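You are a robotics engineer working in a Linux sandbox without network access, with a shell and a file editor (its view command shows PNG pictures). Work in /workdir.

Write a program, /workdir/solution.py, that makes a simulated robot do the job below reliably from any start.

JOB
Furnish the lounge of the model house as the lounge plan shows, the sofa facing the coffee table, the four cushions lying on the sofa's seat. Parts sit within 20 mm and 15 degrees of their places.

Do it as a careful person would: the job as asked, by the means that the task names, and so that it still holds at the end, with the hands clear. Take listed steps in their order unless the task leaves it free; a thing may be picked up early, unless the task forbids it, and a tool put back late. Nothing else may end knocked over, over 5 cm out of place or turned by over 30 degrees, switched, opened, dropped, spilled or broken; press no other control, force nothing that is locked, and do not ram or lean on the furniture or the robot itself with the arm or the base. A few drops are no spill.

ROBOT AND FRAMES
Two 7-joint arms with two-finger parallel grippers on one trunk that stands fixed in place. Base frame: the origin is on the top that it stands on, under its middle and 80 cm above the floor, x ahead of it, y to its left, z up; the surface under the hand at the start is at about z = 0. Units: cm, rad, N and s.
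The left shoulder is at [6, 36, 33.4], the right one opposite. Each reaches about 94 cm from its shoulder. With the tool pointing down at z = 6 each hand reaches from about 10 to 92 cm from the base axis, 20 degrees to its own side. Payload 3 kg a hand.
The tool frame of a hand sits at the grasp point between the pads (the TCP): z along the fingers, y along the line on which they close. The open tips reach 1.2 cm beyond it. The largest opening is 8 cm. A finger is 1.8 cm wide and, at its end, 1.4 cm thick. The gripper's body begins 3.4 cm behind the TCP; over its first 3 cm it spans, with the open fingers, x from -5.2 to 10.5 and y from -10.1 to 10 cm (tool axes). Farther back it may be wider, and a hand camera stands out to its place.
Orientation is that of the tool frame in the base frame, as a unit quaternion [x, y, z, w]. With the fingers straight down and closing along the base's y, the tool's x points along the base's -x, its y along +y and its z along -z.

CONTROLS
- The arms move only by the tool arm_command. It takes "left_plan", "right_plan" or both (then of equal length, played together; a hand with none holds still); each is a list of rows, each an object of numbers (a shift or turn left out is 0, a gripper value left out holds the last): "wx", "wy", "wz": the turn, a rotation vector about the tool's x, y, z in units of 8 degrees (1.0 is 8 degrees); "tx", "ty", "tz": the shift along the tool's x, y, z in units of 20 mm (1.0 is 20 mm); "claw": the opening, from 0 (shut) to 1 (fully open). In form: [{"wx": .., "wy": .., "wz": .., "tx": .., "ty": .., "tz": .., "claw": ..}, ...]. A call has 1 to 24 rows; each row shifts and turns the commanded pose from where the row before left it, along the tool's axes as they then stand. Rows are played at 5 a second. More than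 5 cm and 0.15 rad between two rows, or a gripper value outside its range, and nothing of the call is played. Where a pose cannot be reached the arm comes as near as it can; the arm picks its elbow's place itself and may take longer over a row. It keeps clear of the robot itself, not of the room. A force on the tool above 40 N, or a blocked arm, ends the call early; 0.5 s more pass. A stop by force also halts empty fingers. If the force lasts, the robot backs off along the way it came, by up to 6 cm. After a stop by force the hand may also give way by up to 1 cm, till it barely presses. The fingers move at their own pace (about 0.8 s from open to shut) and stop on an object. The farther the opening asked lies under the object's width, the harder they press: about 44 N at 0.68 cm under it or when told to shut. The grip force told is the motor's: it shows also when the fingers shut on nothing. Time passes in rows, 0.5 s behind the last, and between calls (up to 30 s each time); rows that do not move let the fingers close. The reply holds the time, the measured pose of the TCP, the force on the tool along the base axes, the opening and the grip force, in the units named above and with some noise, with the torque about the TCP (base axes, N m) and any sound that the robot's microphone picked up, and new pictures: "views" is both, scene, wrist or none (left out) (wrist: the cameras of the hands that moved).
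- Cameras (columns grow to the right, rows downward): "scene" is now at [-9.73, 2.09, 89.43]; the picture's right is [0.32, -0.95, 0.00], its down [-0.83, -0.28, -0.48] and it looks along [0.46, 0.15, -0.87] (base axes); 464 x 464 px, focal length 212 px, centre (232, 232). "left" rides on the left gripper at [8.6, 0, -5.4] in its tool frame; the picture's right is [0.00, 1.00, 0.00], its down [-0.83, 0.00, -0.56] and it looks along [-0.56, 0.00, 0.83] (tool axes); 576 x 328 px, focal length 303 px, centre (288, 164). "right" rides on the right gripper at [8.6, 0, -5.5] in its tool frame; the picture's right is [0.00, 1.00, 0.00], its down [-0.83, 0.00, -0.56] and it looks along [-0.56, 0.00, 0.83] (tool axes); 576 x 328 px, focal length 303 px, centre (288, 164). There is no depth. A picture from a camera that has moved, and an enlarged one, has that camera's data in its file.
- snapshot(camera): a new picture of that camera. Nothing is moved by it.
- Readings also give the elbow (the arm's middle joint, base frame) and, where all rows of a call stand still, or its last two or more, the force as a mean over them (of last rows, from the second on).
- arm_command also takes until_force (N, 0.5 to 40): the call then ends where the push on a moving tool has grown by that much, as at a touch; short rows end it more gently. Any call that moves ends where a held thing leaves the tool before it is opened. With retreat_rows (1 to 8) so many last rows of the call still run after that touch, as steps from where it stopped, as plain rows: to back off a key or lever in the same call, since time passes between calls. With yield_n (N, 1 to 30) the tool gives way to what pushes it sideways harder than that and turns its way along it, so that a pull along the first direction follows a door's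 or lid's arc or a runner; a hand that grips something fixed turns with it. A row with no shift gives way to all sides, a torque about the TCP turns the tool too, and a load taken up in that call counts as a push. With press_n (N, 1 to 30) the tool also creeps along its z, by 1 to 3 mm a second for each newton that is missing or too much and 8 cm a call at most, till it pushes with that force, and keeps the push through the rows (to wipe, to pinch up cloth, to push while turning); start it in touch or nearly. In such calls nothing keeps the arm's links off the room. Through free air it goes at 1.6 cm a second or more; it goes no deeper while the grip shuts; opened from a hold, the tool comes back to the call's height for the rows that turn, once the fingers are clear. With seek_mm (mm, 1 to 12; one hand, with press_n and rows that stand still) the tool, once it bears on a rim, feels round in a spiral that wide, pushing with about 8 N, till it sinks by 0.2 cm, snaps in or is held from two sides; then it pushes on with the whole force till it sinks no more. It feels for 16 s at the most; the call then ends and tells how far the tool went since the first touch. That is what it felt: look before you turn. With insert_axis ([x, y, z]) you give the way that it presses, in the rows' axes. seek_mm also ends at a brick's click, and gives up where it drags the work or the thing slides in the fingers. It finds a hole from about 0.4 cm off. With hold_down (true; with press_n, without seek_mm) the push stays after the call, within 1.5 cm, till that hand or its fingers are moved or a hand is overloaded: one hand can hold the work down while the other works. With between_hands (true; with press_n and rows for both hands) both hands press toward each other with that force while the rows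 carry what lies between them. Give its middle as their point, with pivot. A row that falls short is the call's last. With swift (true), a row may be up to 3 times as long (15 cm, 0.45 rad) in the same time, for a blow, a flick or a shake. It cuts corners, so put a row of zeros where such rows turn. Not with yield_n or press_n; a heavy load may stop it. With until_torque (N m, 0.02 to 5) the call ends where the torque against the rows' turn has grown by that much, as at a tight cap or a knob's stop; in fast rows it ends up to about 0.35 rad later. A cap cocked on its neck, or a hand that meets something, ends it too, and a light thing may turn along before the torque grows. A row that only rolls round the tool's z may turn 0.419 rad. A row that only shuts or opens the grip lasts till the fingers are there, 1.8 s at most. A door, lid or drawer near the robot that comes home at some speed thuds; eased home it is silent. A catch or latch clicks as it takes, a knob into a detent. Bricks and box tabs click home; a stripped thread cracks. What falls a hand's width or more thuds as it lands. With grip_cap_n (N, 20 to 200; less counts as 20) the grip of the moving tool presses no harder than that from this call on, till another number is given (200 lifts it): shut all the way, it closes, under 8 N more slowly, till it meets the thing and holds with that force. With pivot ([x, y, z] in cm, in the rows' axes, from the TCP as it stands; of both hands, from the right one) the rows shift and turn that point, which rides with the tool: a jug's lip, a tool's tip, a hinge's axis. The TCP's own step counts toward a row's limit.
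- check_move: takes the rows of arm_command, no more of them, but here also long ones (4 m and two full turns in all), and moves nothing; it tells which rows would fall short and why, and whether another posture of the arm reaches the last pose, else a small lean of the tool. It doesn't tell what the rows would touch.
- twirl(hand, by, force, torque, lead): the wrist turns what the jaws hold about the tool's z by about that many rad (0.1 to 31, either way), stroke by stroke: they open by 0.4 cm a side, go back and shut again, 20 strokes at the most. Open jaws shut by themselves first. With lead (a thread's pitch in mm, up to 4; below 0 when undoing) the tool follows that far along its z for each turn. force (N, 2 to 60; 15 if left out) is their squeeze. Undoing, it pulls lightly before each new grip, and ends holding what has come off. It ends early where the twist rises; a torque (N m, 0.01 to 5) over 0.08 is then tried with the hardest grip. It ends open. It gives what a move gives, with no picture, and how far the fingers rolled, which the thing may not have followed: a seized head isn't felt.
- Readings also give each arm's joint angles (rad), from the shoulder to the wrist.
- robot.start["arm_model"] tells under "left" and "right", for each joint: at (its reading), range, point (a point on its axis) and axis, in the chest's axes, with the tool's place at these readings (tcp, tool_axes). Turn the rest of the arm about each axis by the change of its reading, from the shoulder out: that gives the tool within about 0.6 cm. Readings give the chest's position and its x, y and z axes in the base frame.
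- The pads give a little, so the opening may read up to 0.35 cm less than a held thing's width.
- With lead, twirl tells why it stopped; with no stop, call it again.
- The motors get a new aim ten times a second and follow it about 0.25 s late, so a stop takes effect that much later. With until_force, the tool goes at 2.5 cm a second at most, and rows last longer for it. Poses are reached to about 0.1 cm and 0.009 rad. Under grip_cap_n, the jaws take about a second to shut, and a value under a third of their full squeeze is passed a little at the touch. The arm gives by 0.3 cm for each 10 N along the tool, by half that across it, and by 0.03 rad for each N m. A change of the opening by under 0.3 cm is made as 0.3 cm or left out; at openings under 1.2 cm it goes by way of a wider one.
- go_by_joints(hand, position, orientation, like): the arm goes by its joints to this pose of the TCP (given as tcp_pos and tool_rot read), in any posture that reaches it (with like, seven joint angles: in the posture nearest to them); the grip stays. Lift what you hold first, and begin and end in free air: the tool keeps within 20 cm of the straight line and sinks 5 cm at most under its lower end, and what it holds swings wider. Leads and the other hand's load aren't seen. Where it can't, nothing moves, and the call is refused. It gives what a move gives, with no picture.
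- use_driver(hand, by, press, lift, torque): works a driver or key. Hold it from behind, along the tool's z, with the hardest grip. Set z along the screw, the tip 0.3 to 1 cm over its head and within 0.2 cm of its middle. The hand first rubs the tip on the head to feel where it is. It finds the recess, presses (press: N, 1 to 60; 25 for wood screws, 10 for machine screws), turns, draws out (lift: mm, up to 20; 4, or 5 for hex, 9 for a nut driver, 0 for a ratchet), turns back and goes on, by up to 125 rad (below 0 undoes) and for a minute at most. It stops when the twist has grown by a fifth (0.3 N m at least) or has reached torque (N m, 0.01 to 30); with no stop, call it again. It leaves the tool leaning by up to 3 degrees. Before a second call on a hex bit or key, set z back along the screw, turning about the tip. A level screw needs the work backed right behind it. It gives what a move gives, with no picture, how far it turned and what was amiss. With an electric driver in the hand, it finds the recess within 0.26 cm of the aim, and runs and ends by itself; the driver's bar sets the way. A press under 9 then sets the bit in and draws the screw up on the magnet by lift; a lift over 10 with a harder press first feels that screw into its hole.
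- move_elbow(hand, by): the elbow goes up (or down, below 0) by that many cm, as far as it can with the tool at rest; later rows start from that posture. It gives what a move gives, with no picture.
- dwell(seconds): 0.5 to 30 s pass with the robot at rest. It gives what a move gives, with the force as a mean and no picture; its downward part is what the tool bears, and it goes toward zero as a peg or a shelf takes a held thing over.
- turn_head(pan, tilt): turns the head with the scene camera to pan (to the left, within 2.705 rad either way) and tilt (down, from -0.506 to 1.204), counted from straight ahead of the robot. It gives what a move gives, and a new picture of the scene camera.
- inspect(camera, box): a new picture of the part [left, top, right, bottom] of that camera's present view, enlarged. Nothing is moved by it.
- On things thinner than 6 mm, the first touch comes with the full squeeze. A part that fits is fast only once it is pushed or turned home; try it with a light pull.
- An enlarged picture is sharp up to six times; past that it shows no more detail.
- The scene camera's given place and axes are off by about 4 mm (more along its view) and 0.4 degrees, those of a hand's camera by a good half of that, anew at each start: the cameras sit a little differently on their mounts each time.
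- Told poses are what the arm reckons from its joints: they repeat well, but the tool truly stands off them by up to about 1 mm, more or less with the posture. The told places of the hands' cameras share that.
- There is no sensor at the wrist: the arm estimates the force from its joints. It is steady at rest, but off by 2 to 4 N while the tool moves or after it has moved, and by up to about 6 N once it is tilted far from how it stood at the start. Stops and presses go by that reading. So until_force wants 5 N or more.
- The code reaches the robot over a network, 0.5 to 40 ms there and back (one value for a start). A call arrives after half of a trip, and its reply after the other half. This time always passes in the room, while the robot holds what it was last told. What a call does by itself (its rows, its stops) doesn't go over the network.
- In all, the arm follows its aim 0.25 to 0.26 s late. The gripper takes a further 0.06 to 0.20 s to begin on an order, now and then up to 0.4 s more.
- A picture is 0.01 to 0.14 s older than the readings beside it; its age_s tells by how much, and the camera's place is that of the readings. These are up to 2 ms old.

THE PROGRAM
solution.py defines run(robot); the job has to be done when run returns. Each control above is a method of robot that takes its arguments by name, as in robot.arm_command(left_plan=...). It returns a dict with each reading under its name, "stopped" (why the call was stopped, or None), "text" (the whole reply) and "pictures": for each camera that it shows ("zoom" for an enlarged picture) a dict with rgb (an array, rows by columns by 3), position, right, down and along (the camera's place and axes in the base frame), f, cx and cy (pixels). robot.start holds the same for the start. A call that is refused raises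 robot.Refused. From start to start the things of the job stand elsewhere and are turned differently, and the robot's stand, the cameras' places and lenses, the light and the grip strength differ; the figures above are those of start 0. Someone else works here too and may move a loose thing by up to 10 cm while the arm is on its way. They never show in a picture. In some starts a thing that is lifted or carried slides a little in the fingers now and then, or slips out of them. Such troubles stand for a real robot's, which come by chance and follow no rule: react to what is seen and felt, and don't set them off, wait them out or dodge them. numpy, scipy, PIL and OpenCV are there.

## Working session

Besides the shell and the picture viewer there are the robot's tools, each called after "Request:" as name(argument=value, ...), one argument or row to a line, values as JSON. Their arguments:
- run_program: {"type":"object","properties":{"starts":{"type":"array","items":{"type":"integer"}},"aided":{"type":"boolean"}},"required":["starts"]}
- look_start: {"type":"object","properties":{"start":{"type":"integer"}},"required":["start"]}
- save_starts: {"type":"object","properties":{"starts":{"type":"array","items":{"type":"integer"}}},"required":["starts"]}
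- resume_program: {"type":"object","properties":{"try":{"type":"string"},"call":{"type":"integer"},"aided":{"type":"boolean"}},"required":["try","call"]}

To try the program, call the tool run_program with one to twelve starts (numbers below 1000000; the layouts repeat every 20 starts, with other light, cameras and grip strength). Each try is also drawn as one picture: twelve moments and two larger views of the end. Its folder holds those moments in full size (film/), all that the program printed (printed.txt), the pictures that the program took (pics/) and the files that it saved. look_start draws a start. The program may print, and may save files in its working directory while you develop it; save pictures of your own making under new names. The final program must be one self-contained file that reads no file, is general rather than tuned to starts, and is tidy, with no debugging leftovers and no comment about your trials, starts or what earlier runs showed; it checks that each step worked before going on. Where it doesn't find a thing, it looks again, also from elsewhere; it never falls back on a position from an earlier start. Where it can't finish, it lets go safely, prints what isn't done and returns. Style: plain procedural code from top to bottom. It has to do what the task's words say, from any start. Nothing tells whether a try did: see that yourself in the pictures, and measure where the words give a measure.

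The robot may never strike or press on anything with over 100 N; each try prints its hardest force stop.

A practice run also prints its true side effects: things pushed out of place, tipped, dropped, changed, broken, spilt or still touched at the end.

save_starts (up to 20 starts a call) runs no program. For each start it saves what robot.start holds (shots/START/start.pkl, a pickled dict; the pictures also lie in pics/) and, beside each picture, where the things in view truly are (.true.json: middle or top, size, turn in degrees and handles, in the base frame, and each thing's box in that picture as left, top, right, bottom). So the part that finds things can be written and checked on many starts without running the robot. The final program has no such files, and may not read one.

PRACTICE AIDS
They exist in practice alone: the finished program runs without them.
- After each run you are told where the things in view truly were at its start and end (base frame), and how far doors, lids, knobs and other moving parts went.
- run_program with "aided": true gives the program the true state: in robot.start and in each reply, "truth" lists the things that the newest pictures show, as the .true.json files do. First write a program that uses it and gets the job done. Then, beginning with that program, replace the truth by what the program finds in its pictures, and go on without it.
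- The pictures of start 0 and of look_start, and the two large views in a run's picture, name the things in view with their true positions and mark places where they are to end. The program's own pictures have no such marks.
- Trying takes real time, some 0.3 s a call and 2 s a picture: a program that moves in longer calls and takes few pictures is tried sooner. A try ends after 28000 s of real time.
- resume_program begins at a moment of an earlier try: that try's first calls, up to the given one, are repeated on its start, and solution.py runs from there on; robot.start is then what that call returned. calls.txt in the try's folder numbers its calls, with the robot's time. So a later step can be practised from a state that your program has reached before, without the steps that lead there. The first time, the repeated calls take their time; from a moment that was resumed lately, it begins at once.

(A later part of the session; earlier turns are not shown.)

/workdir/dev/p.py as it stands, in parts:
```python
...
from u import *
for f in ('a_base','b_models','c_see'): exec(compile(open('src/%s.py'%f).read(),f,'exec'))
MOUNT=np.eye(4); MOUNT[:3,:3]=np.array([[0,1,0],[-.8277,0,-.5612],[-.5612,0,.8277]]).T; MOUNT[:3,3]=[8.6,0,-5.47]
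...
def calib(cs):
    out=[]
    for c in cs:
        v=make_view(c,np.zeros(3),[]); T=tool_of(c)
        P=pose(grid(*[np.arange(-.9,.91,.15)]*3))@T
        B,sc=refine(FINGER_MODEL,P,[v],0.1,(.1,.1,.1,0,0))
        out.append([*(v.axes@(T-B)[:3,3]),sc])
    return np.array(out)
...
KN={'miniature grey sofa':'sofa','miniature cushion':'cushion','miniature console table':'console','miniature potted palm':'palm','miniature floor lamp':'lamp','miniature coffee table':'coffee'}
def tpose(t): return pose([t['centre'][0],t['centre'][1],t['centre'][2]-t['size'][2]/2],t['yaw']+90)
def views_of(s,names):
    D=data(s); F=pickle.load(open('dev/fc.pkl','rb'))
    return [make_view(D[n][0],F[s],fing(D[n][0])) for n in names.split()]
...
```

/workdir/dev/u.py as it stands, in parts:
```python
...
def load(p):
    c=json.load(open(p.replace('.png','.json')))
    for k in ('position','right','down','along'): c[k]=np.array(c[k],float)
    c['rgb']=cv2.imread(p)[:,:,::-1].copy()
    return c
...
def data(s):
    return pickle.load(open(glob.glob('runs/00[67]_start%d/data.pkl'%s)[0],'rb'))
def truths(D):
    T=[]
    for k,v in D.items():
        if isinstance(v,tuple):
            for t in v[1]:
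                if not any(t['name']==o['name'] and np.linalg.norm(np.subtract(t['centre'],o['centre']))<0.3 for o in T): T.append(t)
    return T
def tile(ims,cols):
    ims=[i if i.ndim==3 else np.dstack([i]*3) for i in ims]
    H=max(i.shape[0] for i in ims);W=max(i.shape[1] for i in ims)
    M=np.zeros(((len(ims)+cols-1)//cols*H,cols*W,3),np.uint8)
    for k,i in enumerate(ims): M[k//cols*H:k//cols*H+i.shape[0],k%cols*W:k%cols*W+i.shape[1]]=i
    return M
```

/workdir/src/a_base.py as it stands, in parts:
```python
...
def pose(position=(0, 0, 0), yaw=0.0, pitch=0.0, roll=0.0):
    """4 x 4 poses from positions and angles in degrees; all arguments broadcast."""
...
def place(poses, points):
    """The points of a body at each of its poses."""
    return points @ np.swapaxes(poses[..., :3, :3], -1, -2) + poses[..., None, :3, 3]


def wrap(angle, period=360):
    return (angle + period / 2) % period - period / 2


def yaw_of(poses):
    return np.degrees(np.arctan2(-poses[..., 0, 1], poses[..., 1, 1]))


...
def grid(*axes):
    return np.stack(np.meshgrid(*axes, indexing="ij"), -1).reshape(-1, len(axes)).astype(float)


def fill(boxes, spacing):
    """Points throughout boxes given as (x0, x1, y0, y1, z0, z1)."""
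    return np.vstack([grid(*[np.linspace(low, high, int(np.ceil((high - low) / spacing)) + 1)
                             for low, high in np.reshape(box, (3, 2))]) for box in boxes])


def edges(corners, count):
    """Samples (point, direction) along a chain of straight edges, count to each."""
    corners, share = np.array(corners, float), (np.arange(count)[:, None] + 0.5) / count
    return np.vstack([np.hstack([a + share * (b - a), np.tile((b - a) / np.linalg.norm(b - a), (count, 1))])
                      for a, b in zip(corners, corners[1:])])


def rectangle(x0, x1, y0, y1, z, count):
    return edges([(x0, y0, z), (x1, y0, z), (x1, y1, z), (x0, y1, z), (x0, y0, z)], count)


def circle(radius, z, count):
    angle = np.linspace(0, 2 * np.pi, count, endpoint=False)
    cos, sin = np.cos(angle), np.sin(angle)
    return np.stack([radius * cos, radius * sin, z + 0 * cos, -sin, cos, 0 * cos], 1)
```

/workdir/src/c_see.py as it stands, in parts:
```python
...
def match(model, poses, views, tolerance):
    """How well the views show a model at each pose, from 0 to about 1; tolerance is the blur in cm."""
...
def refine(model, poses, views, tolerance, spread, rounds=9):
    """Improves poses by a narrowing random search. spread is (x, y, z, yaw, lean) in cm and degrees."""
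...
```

View /workdir/v/a.png

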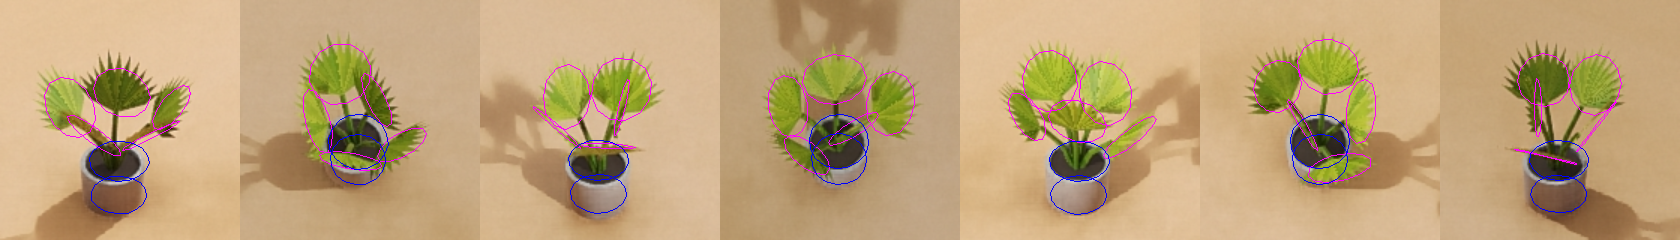

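```bash
cd /workdir && cat > src/b_models.py <<'E'


# A model is a list of (colour class or None for edges, weight, samples). Sizes are in cm. A part's frame has its
# origin under its middle and x along its length; the house's frame lies under the middle of its floor.

def finger_model():
    lines = np.vstack([edges([(0.9, 4.05, 0.93), (0.9, 4.85, 0.93)], 8), edges([(0.9, 4.95, 0.8), (0.9, 4.95, -0.5)], 8),
                       edges([(0.9, 4.8, -0.62), (0.9, 4.3, -1.14)], 4), edges([(0.9, 5.45, 0.8), (0.9, 5.45, -0.5)], 4)])
    pad = fill([(0.9, 0.9, 3.9, 4.7, -0.5, 0.7)], 0.4)
    return [(None, 0.7, np.vstack([lines, lines * [1, -1, 1, 1, -1, 1]])), ("dark", 0.3, np.vstack([pad, pad * [1, -1, 1]]))]


def house_model():
    rim = edges([(-20, 10, 1.2), (-20, -36, 1.2), (10, -36, 1.2)], 24)
    return [("wood", 0.3, fill([(-19.3, -19.3, -35, 10, 1.2, 1.2), (-19, 4, -35.3, -35.3, 1.2, 1.2)], 2)),
            ("wood", -0.15, fill([(-22.5, -22.5, -35, 10, 0, 0)], 2)), (None, 0.4, rim),
            (None, 0.15, rectangle(-15.74, -11.15, -31.3, -25.4, 9.1, 6)),
            ("grey", 0.15, fill([(-15.2, -11.7, -30.8, -25.9, 9.1, 9.1)], 1.2))]


def sofa_model():
    lines = np.vstack([edges([(-9.7, 2.85, 3.7), (-9.7, -2.9, 3.7), (9.7, -2.9, 3.7), (9.7, 2.85, 3.7)], 10),
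                       edges([(-8, 2.8, 2.0), (8, 2.8, 2.0)], 10), edges([(0, 2.6, 2.1), (0, -1.2, 2.1)], 4),
                       edges([(-8, -1.6, 3.7), (8, -1.6, 3.7)], 10), edges([(-8, -2.3, 3.7), (8, -2.3, 3.7)], 6)])
    return [("grey", 0.4, fill([(-9, 9, -2.3, 2.3, 3, 3)], 2.3)), (None, 0.6, lines)]


def table_model(length, width, height):
    x, y = length / 2, width / 2
    return [("wood", 0.25, fill([(0.3 - x, x - 0.3, 0.3 - y, y - 0.3, height, height)], 1.6)),
            (None, 0.75, rectangle(-x, x, -y, y, height, 9))]


def cushion_model():
    return [("grey", 0.4, fill([(-0.75, 0.75, -0.75, 0.75, 0.55, 0.55)], 0.5)),
            ("grey", -0.15, rectangle(-1.4, 1.4, -1.4, 1.4, 0.3, 4)), (None, 0.6, rectangle(-1, 1, -1, 1, 0.4, 7))]


def lamp_model():
    switch = rectangle(-1.42, -1.05, 0.08, 0.46, 0.5, 2)
    return [("dark", 0.3, np.vstack([circle(0.75, 0.5, 10), circle(0.35, 0.5, 5)])), (None, 0.25, circle(1.05, 0.42, 20)),
            (None, 0.3, np.vstack([circle(0.77, 8.33, 16), circle(1.1, 6.4, 16)])), (None, 0.1, switch),
            ("pale", 0.1, circle(0.95, 7.3, 8))]


def palm_model():
    blade = np.vstack([circle(0.3, 0, 8), circle(0.12, 0, 3)])[:, [2, 0, 1]]
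    leaves = [place(pose(yaw=turn) @ pose((out, 0, z), pitch=lean), blade) for turn, out, z, lean in
              [(0, 0.3, 1.62, 10), (72, 0.7, 1.37, 45), (146, 0.5, 1.52, 30), (220, 0.62, 1.6, 40), (286, 0.66, 1.53, 43)]]
    return [("leaf", 0.9, np.vstack(leaves)), ("leaf", -0.4, np.vstack([circle(1.6, 1.5, 12)])),
            ("dark", 0.15, circle(0.2, 0.55, 6)), (None, 0.15, circle(0.4, 0.6, 12))]


FINGERS, HOUSE = finger_model(), house_model()
LYING = lambda lean, z, spins: pose((0, 0, z), pitch=lean) @ pose(yaw=np.arange(0, 360, 360 / spins))
KINDS = {
    "sofa": SimpleNamespace(model=sofa_model(), symmetry=1, radius=10.1, key=(0, 0, 3), rests=pose()[None]),
    "coffee table": SimpleNamespace(model=table_model(6.8, 3.8, 2.1), symmetry=2, radius=3.9, key=(0, 0, 2.1), rests=pose()[None]),
    "console": SimpleNamespace(model=table_model(12.4, 2.4, 3.7), symmetry=2, radius=6.3, key=(0, 0, 3.7), rests=pose()[None]),
    "cushion": SimpleNamespace(model=cushion_model(), symmetry=4, radius=1.4, key=(0, 0, 0.6), rests=pose()[None]),
    "lamp": SimpleNamespace(model=lamp_model(), symmetry=1, radius=1.1, key=(0, 0, 0.5), rests=pose()[None]),
    "palm": SimpleNamespace(model=palm_model(), symmetry=1, radius=1.0, key=(0, 0, 1.5), rests=pose()[None]),
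}
E
sed -i 's/FINGER_MODEL/FINGERS/' dev/p.py
cat > src/d_search.py <<'E'


def search(kind, views, spots, count=1):
    """The best fits (pose, score) of a kind of part that rests at any of the spots, best first."""
    colour, _, samples = kind.model[0]
    turns = pose(yaw=np.arange(0, 360 / kind.symmetry, min(24, np.degrees(0.35 / kind.radius))))
    poses = []
    for rest in kind.rests:
        key = place(rest, np.array([kind.key]))
        hits = match([(colour, 1, key * [0, 0, 1])], pose(spots), views, 0.3)
        seeds = pose(spots[hits > 0.2])[:, None] @ turns @ pose(-key[0] * [1, 1, 0]) @ rest
        poses.append(seeds.reshape(-1, 4, 4))
    poses = np.vstack(poses)
    if not len(poses):
        return []
    poses = poses[np.argsort(-match([(colour, 1, samples[::3])], poses, views, 0.15))[:60000]]
    poses = poses[np.argsort(-match(kind.model, poses, views, 0.15))]
    fits = []
    while len(poses) and len(fits) < count + 3:
        near = np.linalg.norm(poses[:, :2, 3] - poses[0, :2, 3], axis=1) < 1.5
        fits.append(refine(kind.model, poses[near][:60], views, 0.15, (0.15, 0.15, 0.1, 15 / kind.radius, 0)))
        poses = poses[~near]
    return sorted(fits, key=lambda fit: -fit[1])
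E
sed -i "s/('a_base','b_models','c_see')/('a_base','b_models','c_see','d_search')/" dev/p.py
cat > dev/t1.py <<'E'
exec(open('dev/p.py').read())
KN['miniature console table']='console'; KN['miniature coffee table']='coffee table'
kinds=sys.argv[1].split(','); kinds=[k if k!='coffee' else 'coffee table' for k in kinds]
for s in (map(int,sys.argv[2:]) if sys.argv[2:] else range(20)):
    D=data(s); H=np.array([*D['H'][:2],0.]); T=truths(D); out='%2d'%s
    V=views_of(s,'s0 s1 s2 s3 s4 s5')
    for k in kinds:
        t0=time.time(); K=KINDS[k]; tr=[t for t in T if KN.get(t['name'])==k]
        spots=H+grid(np.arange(-30,12,.3),np.arange(-66,-28,.3),[0]); spots[:,2]=np.where((spots[:,0]-H[0]>-20)&(spots[:,1]-H[1]>-36),1.2,0)
        W=V
        if k=='sofa': spots=H+grid(np.arange(-19,5,.3),np.arange(-25,15,.3),[1.2]); W=views_of(s,'h0')
        fits=search(K,W,spots,len(tr)); out+=' | '+k[:4]
        for P,sc in fits[:len(tr)+1]:
            t=min(tr,key=lambda t:np.linalg.norm(tpose(t)[:2,3]-P[:2,3])); e=P[:3,3]-tpose(t)[:3,3]
            out+=' %.2f'%sc+('(%.2f %.2f %.0f)'%(np.hypot(*e[:2]),e[2],wrap(yaw_of(P)-t['yaw']-90,360/K.symmetry)) if np.hypot(*e[:2])<1 else 'X@%.0f,%.0f'%tuple(P[:2,3]-H[:2]))
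        out+=' %.0fs'%(time.time()-t0)
    print(out,flush=True)
E
(python3 dev/t1.py cushion,palm > v/1.txt &  python3 dev/t1.py lamp,coffee,console,sofa > v/2.txt; wait); cat v/1.txt v/2.txt
```

```text
 0 | cush 0.94(0.20 0.00 0) 0.83(0.18 0.08 -1) 0.79(0.23 -0.02 -1) 0.79(0.29 0.10 -1) 0.51X@12,-41 1s | palm 0.77(0.23 0.06 -3) 0s
 1 | cush 0.90(0.19 0.04 0) 0.90(0.22 0.09 -1) 0.83(0.21 0.04 1) 0.77(0.22 -0.01 0) 0.57X@-15,-31 1s | palm 0.71(0.12 -0.21 -2) 0.34X@-17,-55 0s
 2 | cush 0.89(0.12 -0.04 1) 0.87(0.13 0.04 1) 0.77(0.12 0.02 0) 0.72(0.11 0.01 -1) 0.52X@-12,-31 1s | palm 0.50(0.15 0.22 -11) 0.42X@-17,-55 0s
 3 | cush 0.87(0.05 0.11 0) 0.86(0.05 0.05 1) 0.81(0.03 0.03 0) 0.79(0.09 0.09 -2) 0.51X@-23,-65 1s | palm 0.75(0.16 0.13 0) 0.40X@-17,-55 0s
 4 | cush 0.87(0.02 0.07 0) 0.85(0.13 0.06 -1) 0.75(0.21 -0.01 0) 0.74(0.12 0.16 1) 0.56X@-15,-31 2s | palm 0.57(0.11 -0.00 -5) 0s
 5 | cush 0.94(0.19 -0.03 0) 0.92(0.25 0.06 0) 0.86(0.20 0.05 0) 0.86(0.25 -0.00 -1) 0.57X@-12,-31 1s | palm 0.91(0.22 -0.02 -2) 0.25X@-16,-55 0s
 6 | cush 0.83(0.18 0.19 -1) 0.81(0.27 0.13 0) 0.80(0.20 0.27 1) 0.77(0.31 -0.06 2) 0.47X@12,-41 1s | palm 0.73(0.23 0.16 -4) 0s
 7 | cush 0.85(0.05 0.19 -0) 0.84(0.16 0.00 -0) 0.76(0.10 0.07 -1) 0.70(0.10 -0.00 -1) 0.41X@12,-41 1s | palm 0.48(0.13 -0.04 -0) 0.40X@-17,-55 0s
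 8 | cush 0.89(0.11 0.11 -0) 0.88(0.17 0.07 1) 0.83(0.20 0.07 -1) 0.82(0.15 0.08 -1) 0.57X@-12,-31 2s | palm 0.83(0.15 0.01 -3) 0s
 9 | cush 0.84(0.16 0.20 0) 0.82(0.04 0.09 1) 0.78(0.17 0.27 0) 0.76(0.09 0.18 -0) 0.56X@-15,-31 3s | palm 0.64(0.10 0.19 -0) 0s
10 | cush 0.88(0.15 0.04 0) 0.85(0.12 0.17 -0) 0.79(0.11 0.09 -1) 0.78(0.09 0.20 0) 0.53X@12,-41 1s | palm 0.31(0.31 -0.14 35) 0s
11 | cush 0.94(0.20 0.12 -0) 0.93(0.22 0.18 1) 0.89(0.22 -0.01 -0) 0.87(0.15 0.25 -0) 0.58X@-15,-31 2s | palm 0.87(0.17 0.13 -3) 0.22X@-17,-54 0s
12 | cush 0.90(0.09 0.02 -0) 0.84(0.16 0.06 -1) 0.84(0.13 0.07 -1) 0.80(0.11 0.11 1) 0.56X@-12,-31 1s | palm 0.69(0.12 -0.03 0) 0s
13 | cush 0.88(0.24 0.04 0) 0.85(0.15 0.01 -0) 0.79(0.15 0.02 0) 0.77(0.21 0.04 -1) 0.57X@-15,-31 1s | palm 0.58(0.21 0.10 -4) 0.40X@-16,-55 0s
14 | cush 0.87(0.04 0.03 1) 0.83(0.06 0.16 -0) 0.77(0.16 0.05 -2) 0.73(0.06 0.03 0) 0.53X@-15,-31 1s | palm 0.37(0.14 -0.05 -5) 0.29X@-17,-55 0s
15 | cush 0.87(0.19 -0.01 -0) 0.83(0.13 0.01 1) 0.80(0.22 0.10 -1) 0.79(0.21 0.09 -1) 0.56X@-15,-31 2s | palm 0.76(0.06 0.00 0) 0.26X@-17,-55 0s
16 | cush 0.92(0.11 0.05 1) 0.91(0.08 -0.02 1) 0.84(0.15 0.15 -1) 0.80(0.11 -0.06 0) 0.55X@-15,-31 1s | palm 0.74(0.09 -0.03 -3) 0.34X@-17,-55 0s
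17 | cush 0.90(0.06 0.07 -0) 0.89(0.04 0.06 1) 0.76(0.03 0.14 1) 0.76(0.04 0.20 0) 0.52X@12,-47 1s | palm 0.57(0.03 0.15 -8) 0.56X@-17,-55 0s
18 | cush 0.95(0.06 0.12 1) 0.93(0.02 0.16 -0) 0.91(0.04 -0.01 0) 0.81(0.01 0.16 0) 0.56X@-15,-31 2s | palm 0.77(0.10 0.01 -2) 0.34X@-17,-55 0s
19 | cush 0.92(0.05 0.10 -0) 0.88(0.10 -0.07 1) 0.82(0.04 0.03 1) 0.80(0.08 0.11 0) 0.55X@-15,-31 1s | palm 0.72(0.05 0.02 -3) 0.52X@-17,-55 0s
 0 | lamp 0.70(0.13 -0.12 2) 0.43X@-14,-32 2s | coff 0.90(0.22 -0.06 -0) 0.53X@2,-45 3s | cons 0.86(0.22 -0.03 0) 0.59X@-6,-41 4s | sofa 0.95(0.21 0.22 -0) 0.74X@-15,1 0s
 1 | lamp 0.69(0.20 -0.11 -34) 0.36X@2,-46 1s | coff 0.89(0.19 -0.10 1) 0.55X@-8,-47 3s | cons 0.88(0.08 -0.12 0) 0.59X@-9,-32 3s | sofa 0.91(0.39 -0.14 -0) 0.72X@-15,1 1s
 2 | lamp 0.78(0.11 0.00 44) 0.35X@5,-51 1s | coff 0.90(0.17 -0.06 0) 0.54X@2,-38 2s | cons 0.88(0.10 0.02 0) 0.58X@-6,-39 3s | sofa 0.92(0.44 -0.25 -0) 0.73X@-15,1 0s
 3 | lamp 0.64(0.11 0.03 162) 0.43X@-12,-56 1s | coff 0.91(0.13 -0.04 0) 0.55X@-5,-50 2s | cons 0.89(0.05 -0.01 0) 0.54X@-8,-42 3s | sofa 0.91(0.37 -0.14 0) 0.77X@-15,1 1s
 4 | lamp 0.65(0.11 -0.12 23) 0.38X@-7,-44 2s | coff 0.90(0.07 -0.12 1) 0.62X@-10,-45 1s | cons 0.81(0.04 -0.19 -0) 0.60X@-8,-42 2s | sofa 0.91(0.35 -0.16 -0) 0.87(0.64 0.10 -0) 0s
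 5 | lamp 0.65(0.27 -0.16 37) 0.36X@3,-46 1s | coff 0.82(0.21 -0.04 -1) 0.52X@2,-44 1s | cons 0.75(0.24 0.00 0) 0.58X@-9,-32 1s | sofa 0.94(0.30 0.25 0) 0.89(0.70 0.35 -0) 0s
 6 | lamp 0.61(0.16 -0.01 122) 0.42X@-13,-32 1s | coff 0.87(0.22 -0.05 0) 0.54X@3,-41 1s | cons 0.82(0.21 -0.21 -0) 0.53X@-18,-33 2s | sofa 0.90(0.82 0.28 -0) 0.85(0.26 -0.19 0) 0s
 7 | lamp 0.61(0.04 0.04 -98) 0.44X@-13,-32 1s | coff 0.89(0.14 -0.02 0) 0.58X@2,-41 1s | cons 0.85(0.11 -0.14 -0) 0.56X@-9,-33 1s | sofa 0.92(0.08 -0.09 0) 0.75X@-15,1 0s
 8 | lamp 0.69(0.18 -0.01 1) 0.40X@4,-51 1s | coff 0.95(0.20 -0.07 0) 0.58X@-9,-47 1s | cons 0.90(0.14 -0.04 -0) 0.52X@2,-31 1s | sofa 0.91(0.33 -0.34 -0) 0.77X@-15,3 0s
 9 | lamp 0.67(0.09 0.15 74) 0.40X@8,-34 1s | coff 0.88(0.17 -0.01 1) 0.52X@-8,-47 1s | cons 0.85(0.18 -0.04 1) 0.57X@-8,-41 1s | sofa 0.90(0.42 -0.04 0) 0.86(0.55 0.08 0) 0s
10 | lamp 0.67(0.05 -0.05 165) 0.42X@-14,-32 1s | coff 0.87(0.14 -0.02 0) 0.55X@2,-41 1s | cons 0.86(0.08 -0.12 0) 0.59X@-11,-33 1s | sofa 0.94(0.19 0.17 0) 0.74X@-15,1 0s
11 | lamp 0.70(0.22 -0.05 36) 0.43X@9,-36 1s | coff 0.87(0.27 0.00 -0) 0.51X@-3,-50 1s | cons 0.78(0.22 0.03 -0) 0.51X@-9,-41 1s | sofa 0.92(0.22 -0.13 0) 0.76X@-15,1 0s
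12 | lamp 0.69(0.10 -0.15 -1) 0.37X@3,-46 1s | coff 0.82(0.10 -0.10 -0) 0.49(0.97 -0.13 -1) 1s | cons 0.79(0.10 -0.04 0) 0.58X@-9,-31 1s | sofa 0.92(0.32 -0.25 0) 0.87(0.68 0.13 -0) 0s
13 | lamp 0.64(0.16 -0.04 2) 0.33X@-11,-56 1s | coff 0.87(0.20 -0.01 0) 0.58X@-3,-49 1s | cons 0.82(0.16 0.02 0) 0.61X@-6,-40 2s | sofa 0.92(0.45 -0.13 -0) 0.73X@-15,1 0s
14 | lamp 0.67(0.08 -0.18 -0) 0.36X@-11,-56 1s | coff 0.93(0.07 -0.06 -0) 0.62X@-10,-46 1s | cons 0.88(0.07 -0.00 -0) 0.52X@3,-31 2s | sofa 0.92(0.30 -0.18 0) 0.88(0.70 0.21 0) 0s
15 | lamp 0.51(0.40 -0.30 -178) 0.38X@3,-46 1s | coff 0.91(0.12 -0.11 -0) 0.57X@-8,-46 1s | cons 0.84(0.15 -0.30 -1) 0.55X@-9,-33 1s | sofa 0.91(0.21 -0.42 -0) 0.90(0.69 0.10 -0) 1s
16 | lamp 0.68(0.08 -0.12 117) 0.41X@-11,-56 1s | coff 0.89(0.04 -0.04 -0) 0.54X@3,-33 1s | cons 0.88(0.12 -0.14 0) 0.60X@-9,-32 2s | sofa 0.92(0.33 -0.24 0) 0.88(0.65 0.12 0) 0s
17 | lamp 0.67(0.08 -0.10 69) 0.37X@-12,-56 1s | coff 0.87(0.07 0.01 1) 0.57X@3,-58 1s | cons 0.86(0.04 0.08 -0) 0.61X@-9,-31 2s | sofa 0.93(0.06 0.35 -0) 0.74X@-15,1 0s
18 | lamp 0.56(0.13 -0.00 -12) 0.47X@-12,-57 1s | coff 0.83(0.03 -0.06 0) 0.58X@-10,-46 1s | cons 0.89(0.02 -0.03 0) 0.53X@-9,-44 2s | sofa 0.96(0.02 0.29 0) 0.78X@-15,1 0s
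19 | lamp 0.74(0.10 -0.12 172) 0.49X@-12,-56 1s | coff 0.96(0.07 -0.08 -0) 0.62X@-5,-53 1s | cons 0.82(0.07 0.00 0) 0.54X@-9,-32 2s | sofa 0.95(0.11 0.24 -0) 0.79X@-15,1 0s
```

```bash
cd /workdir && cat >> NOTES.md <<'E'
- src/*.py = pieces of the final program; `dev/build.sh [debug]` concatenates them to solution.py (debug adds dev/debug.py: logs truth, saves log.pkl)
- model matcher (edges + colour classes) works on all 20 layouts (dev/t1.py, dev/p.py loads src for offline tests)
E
cat > src/a_base.py <<'E'
"""Furnishes the lounge of the model house as the lounge plan shows.

Lengths are in cm and angles in degrees. A pose is a 4 x 4 matrix in the robot's base frame.
"""
from types import SimpleNamespace

import cv2
import numpy as np
from scipy.ndimage import maximum_filter1d
from scipy.spatial import cKDTree
from scipy.spatial.transform import Rotation


# ---------------------------------------------------------------- geometry

def pose(position=(0, 0, 0), yaw=0.0, pitch=0.0, roll=0.0):
    """Poses from positions and angles; all arguments broadcast."""
    position = np.asarray(position, float)
    yaw, pitch, roll, _ = np.broadcast_arrays(yaw, pitch, roll, position[..., 0])
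    angles = np.radians(np.stack([yaw, pitch, roll], -1).reshape(-1, 3))
    result = np.tile(np.eye(4), yaw.shape + (1, 1))
    result[..., :3, :3] = Rotation.from_euler("ZYX", angles).as_matrix().reshape(yaw.shape + (3, 3))
    result[..., :3, 3] = position
    return result


def place(poses, points):
    """The points of a body at each of its poses."""
    return np.asarray(points, float) @ np.swapaxes(poses[..., :3, :3], -1, -2) + poses[..., None, :3, 3]


def raised(poses, height):
    return pose(np.multiply.outer(height, (0, 0, 1))) @ poses


def wrap(angle, period=360):
    return (angle + period / 2) % period - period / 2


def yaw_of(poses):
    return np.degrees(np.arctan2(-poses[..., 0, 1], poses[..., 1, 1]))


def lean_of(poses):
    """The angle between a pose's z axis and straight up."""
    return np.degrees(np.arccos(np.clip(poses[..., 2, 2], -1, 1)))


def distance(a, b):
    return np.linalg.norm(a[..., :3, 3] - b[..., :3, 3], axis=-1)


def angle_between(a, b):
    return np.degrees(np.arccos(np.clip(((a[..., :3, :3] * b[..., :3, :3]).sum((-1, -2)) - 1) / 2, -1, 1)))


def ramp(value, low, high):
    """0 at low, 1 at high, straight between."""
    return np.clip((value - low) / (high - low), 0, 1)


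def grid(*axes):
    return np.stack(np.meshgrid(*axes, indexing="ij"), -1).reshape(-1, len(axes)).astype(float)


def corners(box):
    """Boxes are given as (x0, x1, y0, y1, z0, z1)."""
    return grid(*np.reshape(box, (3, 2)))


def fill(boxes, spacing):
    return np.vstack([grid(*[np.linspace(low, high, int(np.ceil((high - low) / spacing)) + 1)
                             for low, high in np.reshape(box, (3, 2))]) for box in boxes])


def edges(chain, count):
    """Samples (point, direction) along a chain of straight edges, count to each."""
    chain, share = np.array(chain, float), (np.arange(count)[:, None] + 0.5) / count
    return np.vstack([np.hstack([a + share * (b - a), np.tile((b - a) / np.linalg.norm(b - a), (count, 1))])
                      for a, b in zip(chain, chain[1:])])


def rectangle(x0, x1, y0, y1, z, count):
    return edges([(x0, y0, z), (x1, y0, z), (x1, y1, z), (x0, y1, z), (x0, y0, z)], count)


def circle(radius, z, count):
    angle = np.linspace(0, 2 * np.pi, count, endpoint=False)
    cos, sin = np.cos(angle), np.sin(angle)
    return np.stack([radius * cos, radius * sin, np.full(count, z), -sin, cos, np.zeros(count)], 1)
E
cat > src/b_models.py <<'E'


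# ---------------------------------------------------------------- the shapes of the hand, the house and the parts
# A model is what a camera sees of a thing: a list of (colour class or None for edges, weight, samples).
# Solids are the boxes that it fills. A thing's frame lies under its middle, with x along a part's length.

def finger_model():
    lines = np.vstack([edges([(0.9, 4.05, 0.93), (0.9, 4.85, 0.93)], 8),
                       edges([(0.9, 4.95, 0.8), (0.9, 4.95, -0.5)], 8),
                       edges([(0.9, 4.8, -0.62), (0.9, 4.3, -1.14)], 4),
                       edges([(0.9, 5.45, 0.8), (0.9, 5.45, -0.5)], 4)])
    pad = fill([(0.9, 0.9, 3.9, 4.7, -0.5, 0.7)], 0.4)
    return [("dark", 0.3, np.vstack([pad, pad * [1, -1, 1]])),
            (None, 0.7, np.vstack([lines, lines * [1, -1, 1, 1, -1, 1]]))]


def finger_solids(opening):
    return [(-half, half, *sorted((side * opening / 2, side * (opening / 2 + thick))), back, front)
            for side in (1, -1)
            for half, thick, back, front in ((0.9, 1.4, -0.7, 1.2), (1.1, 2.0, -1.7, -0.7), (1.3, 2.7, -3.4, -1.7))]


def house_model():
    return [("wood", 0.3, fill([(-19.3, -19.3, -35, 10, 1.2, 1.2), (-19, 4, -35.3, -35.3, 1.2, 1.2)], 2)),
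            ("wood", -0.15, fill([(-22.5, -22.5, -35, 10, 0, 0)], 2)),
            ("grey", 0.15, fill([(-15.2, -11.7, -30.8, -25.9, 9.1, 9.1)], 1.2)),
            (None, 0.4, edges([(-20, 10, 1.2), (-20, -36, 1.2), (10, -36, 1.2)], 24)),
            (None, 0.15, rectangle(-15.74, -11.15, -31.3, -25.4, 9.1, 6))]


def sofa_model():
    across = [edges([(x, 2.6, 3.7), (x, -2.2, 3.7)], 4) for x in (-9.65, -9.25, 9.25, 9.65)]
    seams = [edges([(0, 2.6, 2.1), (0, -1.2, 2.1)], 8), edges([(0, -1.7, 3.75), (0, -2.8, 3.75)], 3)]
    along = [edges([(-8, y, z), (8, y, z)], 8) for y, z in ((2.8, 2.0), (-1.6, 3.7), (-2.3, 3.7), (-2.85, 3.7))]
    return [("grey", 0.3, fill([(-9, 9, -2.3, 2.3, 3, 3)], 2.3)), (None, 0.7, np.vstack(across + seams + along))]


def table_model(length, width, height):
    x, y = length / 2, width / 2
    return [("wood", 0.25, fill([(0.3 - x, x - 0.3, 0.3 - y, y - 0.3, height, height)], 1.6)),
            (None, 0.75, rectangle(-x, x, -y, y, height, 9))]


def cushion_model():
    return [("grey", 0.3, fill([(-0.75, 0.75, -0.75, 0.75, 0.55, 0.55)], 0.5)),
            (None, 0.7, rectangle(-1, 1, -1, 1, 0.4, 7))]


def lamp_model():
    return [("dark", 0.25, np.vstack([circle(0.75, 0.5, 10), circle(0.35, 0.5, 5)])),
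            ("white", 0.1, fill([(-1.33, -1.17, 0.19, 0.35, 0.45, 0.45)], 0.2)),
            (None, 0.25, circle(1.05, 0.42, 20)),
            (None, 0.4, np.vstack([circle(0.77, 8.33, 16), circle(1.1, 6.4, 16)])),
            (None, 0.05, rectangle(-1.42, -1.05, 0.08, 0.46, 0.5, 2))]


def palm_model():
    blade = np.vstack([circle(0.3, 0, 8), circle(0.12, 0, 3)])[:, [2, 0, 1]]
    stems = ((0, 0.3, 1.62, 10), (72, 0.7, 1.37, 45), (146, 0.5, 1.52, 30), (220, 0.62, 1.6, 40), (286, 0.66, 1.53, 43))
    leaves = [place(pose(yaw=turn) @ pose((out, 0, z), pitch=lean), blade) for turn, out, z, lean in stems]
    return [("leaf", 0.85, np.vstack(leaves)), ("leaf", -0.4, circle(1.6, 1.5, 12)),
            ("dark", 0.12, circle(0.2, 0.55, 6)), (None, 0.15, circle(0.4, 0.6, 12))]


def lying(lean, height, spins):
    """The upright pose and the poses of a round part that has fallen over."""
    return np.vstack([pose()[None], pose((0, 0, height), pitch=lean) @ pose(yaw=np.linspace(0, 360, spins, False))])


DOWN = pose(pitch=180)
HAND = [(-2.3, 2.3, -10.3, 10.3, -11, -3.4), (-5.4, -2, -2, 2, -9, -4.3), (2, 11, -2.3, 2.3, -11, -4.8),
        (-5.5, 5.5, -5.5, 5.5, -26, -11)]
SIDE = {"left": 1, "right": -1}
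SHOULDER = np.array([6, 36, 33.4])
ROBOT_SOLIDS = [(-10, 14, 28, 44, 0, 45), (-10, 14, -44, -28, 0, 45), (-10, 0, -28, 28, 0, 45)]

FLOOR = 1.2
HOUSE_SOLIDS = [(-20, 20, -36, 36, 0, FLOOR),
                (9.95, 17, -6.7, 0.1, 0, 2.9), (10.33, 17, -14.1, 7.35, 0, 2.9),  # hearth
                (11.2, 17, -6.5, -0.2, 0, 7), (12.5, 18.5, -12.2, 5.5, 0, 13.5),  # mantle, fireplace
                (12.5, 18.3, -6.4, -0.26, 0, 41.2),  # chimney
                (16.1, 17.1, -34, 34, 0, 7), (6, 17, -34.5, -33, 0, 7), (6, 17, 33, 34.5, 0, 7),  # walls
                (13.4, 18.5, -33.5, -26.9, 0, 19.5), (13.4, 18.5, 24, 33.5, 0, 19.5),  # back pillars
                (-15.74, -11.15, -31.3, -25.4, 0, 9.1),  # front pillar
                (-10, 5.6, 13, 24, 0, 5.7)]  # dining set

# key: a point of the model's first colour. symmetry: how many turns about z look alike. rests: the ways it can lie.
# grip: the height of the grasp point. turns, offsets, pitch: the grasps allowed. force: the grip's limit in N.
ROUND = range(0, 360, 15)
SOFA = SimpleNamespace(
    model=sofa_model(), key=(0, 0, 3), symmetry=1, radius=10.1, rests=[pose()], least=0.6,
    solids=[(-9.7, 9.7, -2.9, 2.9, 0, 2.1), (-9.7, 9.7, -2.9, -1.5, 0, 3.9),
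            (-9.7, -8.3, -2.9, 2.9, 0, 3.9), (8.3, 9.7, -2.9, 2.9, 0, 3.9)],
    grip=1.9, width=5.8, turns=(0, 180), offsets=(0, -2, 2, -4, 4), pitch=24, force=40)
COFFEE_TABLE = SimpleNamespace(
    model=table_model(6.8, 3.8, 2.1), key=(0, 0, 2.1), symmetry=2, radius=3.9, rests=[pose()], least=0.66,
    solids=[(-3.4, 3.4, -1.9, 1.9, 0, 2.1)],
    grip=2.0, width=3.8, turns=(0, 180), offsets=(0, -1, 1, -2, 2), pitch=24, force=30)
CONSOLE = SimpleNamespace(
    model=table_model(12.4, 2.4, 3.7), key=(0, 0, 3.7), symmetry=2, radius=6.3, rests=[pose()], least=0.66,
    solids=[(-6.2, 6.2, -1.2, 1.2, 0, 3.7)],
    grip=3.6, width=2.4, turns=(0, 180), offsets=(0, -1, 1, -2, 2, -3.5, 3.5), pitch=24, force=30)
CUSHION = SimpleNamespace(
    model=cushion_model(), key=(0, 0, 0.6), symmetry=4, radius=1.4, rests=[pose()], least=0.66,
    solids=[(-1.05, 1.05, -1.05, 1.05, 0, 0.8)],
    grip=1.35, width=2.0, turns=(0, 90, 180, 270), offsets=(0,), pitch=12, force=20)
LAMP = SimpleNamespace(
    model=lamp_model(), key=(0, 0, 0.5), symmetry=1, radius=1.1, rests=lying(90, 1.1, 3), least=0.52,
    solids=[(-1.45, 1.05, -1.05, 1.05, 0, 0.5), (-0.2, 0.2, -0.2, 0.2, 0, 7), (-1.1, 1.1, -1.1, 1.1, 6.3, 8.35)],
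    grip=7.2, width=2.15, turns=ROUND, offsets=(0,), pitch=60, force=20)
PALM = SimpleNamespace(
    model=palm_model(), key=(0, 0, 1.5), symmetry=1, radius=1.0, rests=lying(77, 0.42, 8), least=0.45,
    solids=[(-0.45, 0.45, -0.45, 0.45, 0, 1), (-0.9, 0.6, -1.05, 1.05, 1, 2.1)],
    grip=1.35, width=2.0, turns=ROUND, offsets=(0,), pitch=60, force=20)

# The lounge plan in the house's frame, in the order of work: name, kind, spot, what it stands on, and the few
# millimetres toward the coffee table by which it is set off its spot to leave room for a finger.
PLAN = [("lamp", LAMP, (9.25, -16.8, FLOOR), None, 0),
        ("sofa", SOFA, (-1.0, -10.5, FLOOR), None, 0.2),
        ("coffee table", COFFEE_TABLE, (-1.0, -1.8, FLOOR), None, 0),
        ("console", CONSOLE, (-1.0, -15.55, FLOOR), None, -0.65),
        ("back blue cushion", CUSHION, (4.8, -9.78, FLOOR + 2.1), "sofa", 0.6),
        ("back grey cushion", CUSHION, (1.0, -9.78, FLOOR + 2.1), "sofa", 0.6),
        ("front grey cushion", CUSHION, (-3.0, -9.78, FLOOR + 2.1), "sofa", 0.6),
        ("front blue cushion", CUSHION, (-6.8, -9.78, FLOOR + 2.1), "sofa", 0.6),
        ("palm", PALM, (2.5, -15.6, FLOOR + 3.7), "console", 0.05)]

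state = SimpleNamespace()
E
cat > src/c_see.py <<'E'


# ---------------------------------------------------------------- matching models to pictures

def blur(image, sigma):
    return cv2.GaussianBlur(image, (0, 0), sigma)


def project(view, points):
    image = points @ view.matrix[:, :3].T + view.matrix[:, 3]
    return image[..., :2] / np.maximum(image[..., 2:], 0.5)


def make_view(picture, shift, hidden):
    """A picture with its projection (the camera moved by shift) and its colour classes; hidden lists bodies to mask."""
    axes = np.array([picture["right"], picture["down"], picture["along"]], float)
    eye = np.array(picture["position"], float) + shift @ axes
    lens = np.array([[picture["f"], 0, picture["cx"] - 0.5], [0, picture["f"], picture["cy"] - 0.5], [0, 0, 1]])
    view = SimpleNamespace(eye=eye, axes=axes, f=picture["f"], matrix=lens @ np.column_stack([axes, -axes @ eye]),
                           log=np.log(blur(picture["rgb"].astype(np.float32), 0.7) + 20), layers={})
    view.free = np.ones(view.log.shape[:2], np.float32)
    for body in hidden:
        cv2.fillConvexPoly(view.free, cv2.convexHull(np.int32(project(view, body))), 0)
    red, green, blue = cv2.split(blur(view.log, 0.6))
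    view.tint, greenness = blue - red, green - (red + blue) / 2
    light = np.exp(np.maximum(red, blue)) - 20
    view.colours = {
        "grey": ramp(view.tint, -0.26, -0.12) * ramp(abs(greenness), 0.11, 0.06) * ramp(light, 245, 225),
        "wood": ramp(view.tint, -0.3, -0.6) * ramp(greenness, -0.1, -0.03) * ramp(red - green, 0.12, 0.22),
        "leaf": ramp(green - red + 0.35 * (green - blue), 0.05, 0.17) * ramp(view.tint, -0.1, -0.25),
        "dark": ramp(light / np.percentile(light, 75), 0.55, 0.3),
        "white": ramp(blue - blur(blue, 5), 0, 0.3) * ramp(view.tint - blur(view.tint, 12), -0.05, 0.15)}
    return view


def layer(view, colour, sigma):
    """One colour class, or for None the edges' direction as a doubled angle, blurred by about sigma pixels."""
    sigma = 0.7 * 2 ** round(np.log2(max(1, sigma / 0.7)))
    if (colour, sigma) not in view.layers:
        if colour:
            found = blur(view.colours[colour], sigma) * view.free
        else:
            dx, dy = [cv2.Sobel(view.log, -1, order, 1 - order, scale=1 / 8) for order in (1, 0)]
            xx, yy, xy = [np.einsum("ijk,ijk->ij", a, b) for a, b in ((dx, dx), (dy, dy), (dx, dy))]
            gain = view.free / (0.7 * blur(xx + yy, sigma) + 0.5 * blur(xx + yy, 3 * sigma) + 4e-4 / sigma)
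            found = cv2.merge([blur(xx - yy, sigma) * gain, blur(2 * xy, sigma) * gain])
        view.layers[colour, sigma] = found
    return view.layers[colour, sigma]


def match(model, poses, views, tolerance):
    """How well the views show a model at each pose, up to about 1; tolerance is the blur in cm."""
    if len(poses) > 6000:
        return np.concatenate([match(model, some, views, tolerance) for some in np.array_split(poses, 4)])
    score = np.zeros(len(poses))
    matrices = [(view.matrix @ poses).astype(np.float32).reshape(-1, 4) for view in views]
    for colour, weight, samples in model:
        total, seen = 0.0, 0.0
        points = np.float32(np.vstack([samples[:, :3].T, np.ones(len(samples))]))
        for view, matrix in zip(views, matrices):
            u, v, depth = (matrix @ points).reshape(len(poses), 3, -1).transpose(1, 0, 2)
            depth = np.maximum(depth, 0.5)
            u, v = u / depth, v / depth
            found = cv2.remap(layer(view, colour, tolerance * view.f / np.median(depth[:, 0])), u, v, cv2.INTER_LINEAR)
            if not colour:
                du, dv, dw = (matrix[:, :3] @ np.float32(samples[:, 3:].T)).reshape(len(poses), 3, -1).transpose(1, 0, 2)
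                du, dv = du - u * dw, dv - v * dw
                found = ((dv * dv - du * du) * found[..., 0] - 2 * du * dv * found[..., 1]) / (du * du + dv * dv + 1e-6)
            total, seen = total + found.sum(1), seen + cv2.remap(view.free, u, v, cv2.INTER_NEAREST).sum(1)
        score += weight * total / np.maximum(seen, 0.6 * len(views) * len(samples))
    return score


def refine(model, poses, views, tolerance, spread, pivot=(0, 0, 0)):
    """The best (pose, score) of a narrowing random search round the poses; spread is (xy, z, yaw, lean)."""
    spread, pivot = np.repeat(spread, (2, 1, 1, 2)), np.array(pivot, float)
    for stage in range(10):
        scale = 0.7 ** stage
        best = poses[np.argsort(-match(model, poses, views, tolerance * scale))[:max(3, 24 >> stage)]]
        noise = state.random.normal(size=(400, 6)) * spread * scale * (state.random.random((400, 6)) < 0.7)
        noise[:len(best)] = 0
        poses = best[np.arange(400) % len(best)]
        middle = place(poses, [pivot])[:, 0]
        poses = pose(middle + noise[:, :3], *noise[:, 3:].T) @ pose(-middle) @ poses
    best = poses[np.argmax(match(model, poses, views, 0.03))]
    return best, match(model, best[None], views, 0.05)[0]


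def search(kind, views, spots, count=1):
    """The best fits (pose, score) of a kind of part that rests at any of the spots, best first."""
    colour = kind.model[0][0]
    turns = pose(yaw=np.arange(0, 360 / kind.symmetry, min(24, np.degrees(0.35 / kind.radius))))
    rough = [(shade, weight, samples[::3]) for shade, weight, samples in kind.model]
    poses, keyed = [], {}
    for rest in kind.rests:
        key = place(rest, [kind.key])
        height = round(key[0, 2], 1)
        if height not in keyed:
            keyed[height] = spots[match([(colour, 1, key * (0, 0, 1))], pose(spots), views, 0.3) > 0.25]
        for turn in turns if len(keyed[height]) else []:
            seeds = np.tile(turn @ pose(-key[0] * (1, 1, 0)) @ rest, (len(keyed[height]), 1, 1))
            seeds[:, :3, 3] += keyed[height]
            poses.append(seeds[np.argsort(-match(rough, seeds, views[:2], 0.18))[:150]])
    if not poses:
        return []
    poses = np.vstack(poses)
    poses = poses[np.argsort(-match(kind.model, poses, views, 0.15))]
    fits = []
    while len(poses) and len(fits) < count + 3:
        alike = (distance(poses, poses[0]) < 1.5) & (abs(lean_of(poses) - lean_of(poses[0])) < 45)
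        fits.append(settle(kind, poses[alike][:60], views))
        poses = poses[~alike]
    return sorted(fits, key=lambda fit: -fit[1])


def settle(kind, poses, views):
    """Refines rough poses of a part that rests somewhere. Only the round parts' lean can be told."""
    lean = 0 if kind.turns is not ROUND else 1.5 if kind is LAMP else 6 if lean_of(poses[0]) > 45 else 0
    return refine(kind.model, poses, views, 0.15, (0.15, 0.1, 15 / kind.radius, lean), kind.key)


def stereo(views):
    """Points on the edges and patterns of the first view, from a sweep of level planes through all the views."""
    details = [view.log - blur(view.log, 2.0) for view in views]
    size = details[0].shape[1::-1]

    def dot(a, b):
        return cv2.blur(cv2.transform(cv2.multiply(a, b), np.ones((1, 3))), (5, 5))

    def plane(view, z):
        return view.matrix @ [[1, 0, 0], [0, 1, 0], [0, 0, z], [0, 0, 1]]

    energy = dot(details[0], details[0])
    rows, columns = np.nonzero((energy > 4e-4) & ((details[0] ** 2).sum(2) > 0.5 * energy)
                               & (cv2.erode(views[0].free, np.ones((11, 11))) > 0))
    step = 90 / views[0].f
    levels = np.arange(-0.6, 11, step)
    score = np.zeros((len(levels), len(rows)), np.float32)
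    for view, detail in zip(views[1:], details[1:]):
        detail = detail * cv2.erode(view.free, np.ones((7, 7)))[..., None]
        for index, z in enumerate(levels):
            other = cv2.warpPerspective(detail, plane(views[0], z) @ np.linalg.inv(plane(view, z)), size)
            score[index] += (2 * dot(details[0], other) / (energy + dot(other, other) + 2e-4))[rows, columns]
    score /= len(views) - 1
    best = np.clip(score.argmax(0), 1, len(levels) - 2)
    below, peak, above = [score[best + offset, np.arange(len(rows))] for offset in (-1, 0, 1)]
    rival = np.where(abs(np.arange(len(levels))[:, None] - best) > 6, score, -1).max(0)
    sure = (peak > 0.7) & (peak > rival + 0.15)
    z = levels[best] + step * np.clip((above - below) / np.maximum(4 * peak - 2 * (above + below), 1e-3), -1, 1)
    rays = np.column_stack([columns, rows, np.ones(len(rows))]) @ np.linalg.inv(views[0].matrix[:, :3]).T
    points = (views[0].eye + rays * ((z - views[0].eye[2]) / rays[:, 2])[:, None])[sure]
    return points[cKDTree(points).query(points, 8)[0][:, -1] < 110 / views[0].f]
E
rm src/d_search.py
cat > src/d_map.py <<'E'


# ---------------------------------------------------------------- the height map

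CELL, MAP_ORIGIN, MAP_SHAPE = 0.2, np.array([-10, -90]), (550, 1050)


def cells(points):
    index = np.int32((points[..., :2] - MAP_ORIGIN) / CELL)
    return np.clip(index[..., 0], 0, MAP_SHAPE[0] - 1), np.clip(index[..., 1], 0, MAP_SHAPE[1] - 1)


def stamp(heights, body, solids):
    for box in solids:
        points = place(body, corners(box))
        outline = cv2.convexHull(np.int32(((points[:, :2] - MAP_ORIGIN) / CELL - 0.5) * 16)[:, ::-1].copy())
        np.maximum(heights, cv2.fillConvexPoly(np.zeros_like(heights), outline, points[:, 2].max(), 8, 4), out=heights)


def height_map(without=None, clutter=True):
    """How high things stand: the robot, the house, the parts but one, and what else was seen on the bench."""
    heights = state.fixed.copy()
    for part in state.parts.values():
        if part.pose is not None and part is not without:
            stamp(heights, part.pose, part.kind.solids)
    if clutter:
        np.maximum.at(heights, cells(state.clutter), state.clutter[:, 2])
    return heights


def widened(heights, margin):
    reach = np.arange(-int(margin / CELL + 0.01), int(margin / CELL + 0.01) + 1) * CELL
    return cv2.dilate(heights, np.uint8(np.hypot(reach[:, None], reach) <= margin + 0.03))


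def shortfall(heights, poses, points):
    """How far a body would have to rise from each pose to be clear of the map."""
    points = place(poses, points)
    return (heights[cells(points)] - points[..., 2]).max(-1)


def inside(points, body, solids, margin):
    local = place(np.linalg.inv(body), points)
    return np.any([((local > np.array(box[::2]) - margin) & (local < np.array(box[1::2]) + margin)).all(1)
                   for box in solids], 0)


def in_view(view, points, border=20):
    u, v = np.int32(project(view, points)).T
    rows, columns = view.free.shape
    framed = (u > border) & (u < columns - border) & (v > border) & (v < rows - border)
    return framed & (view.free[np.clip(v, 0, rows - 1), np.clip(u, 0, columns - 1)] > 0)


def map_clutter(views):
    """Replaces what the views cover of the bench by what they show."""
    points = stereo(views)
    points = points[(points[:, 2] > 0.25) & ~inside(points, state.house, [(-20, 20, -36, 36, 0, 45)], 0.5)]
    covered = np.all([in_view(view, state.clutter) for view in views], 0)
    state.clutter = np.vstack([state.clutter[~covered], points])
    for part in state.parts.values():
        if part.pose is not None:
            note(part, part.pose)


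def note(part, found):
    """Records where a part is, and takes it out of the clutter."""
    part.pose, part.last_seen = found, place(found, [part.kind.key])[0]
    state.clutter = state.clutter[~inside(state.clutter, found, part.kind.solids, 0.45)]
E
cat > src/e_move.py <<'E'


# ---------------------------------------------------------------- moving the arms

def tool(hand):
    result = pose(state.readings[hand + "_tcp_pos"])
    result[:3, :3] = Rotation.from_quat(state.readings[hand + "_tool_rot"]).as_matrix()
    return result


def opening(hand):
    return state.readings[hand + "_gripper_width"]


def twist(hand, poses):
    """The tool's yaw counted from the middle of the last joint's range, and the yaw at that middle."""
    offset = poses[..., :3, 3] - SHOULDER * (1, SIDE[hand], 1)
    middle = np.degrees(np.arctan2(offset[..., 1], offset[..., 0])) - 45 * SIDE[hand]
    return wrap(yaw_of(poses) - middle), middle


def strain(hand, poses):
    """A cost that grows toward the limits of the arm's reach and is 100 or more beyond them."""
    axis = poses[..., :3, 2]
    offset = poses[..., :3, 3] - 20.7 * axis - SHOULDER * (1, SIDE[hand], 1)
    along = (offset * axis).sum(-1)
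    wrist = np.hypot(along, np.linalg.norm(offset - along[..., None] * axis, axis=-1) - 8.8)
    turned = abs(twist(hand, poses)[0])
    beyond = (wrist < 24) | (wrist > 69.5) | (turned > 148) | (lean_of(poses) < 128)
    return 2 * ramp(wrist, 31, 24) + 2 * ramp(wrist, 63, 69.5) + ramp(turned, 110, 148) + 100 * beyond


def rows_along(start, poses, step, turn):
    """The rows that lead through the poses, none longer than step or turn."""
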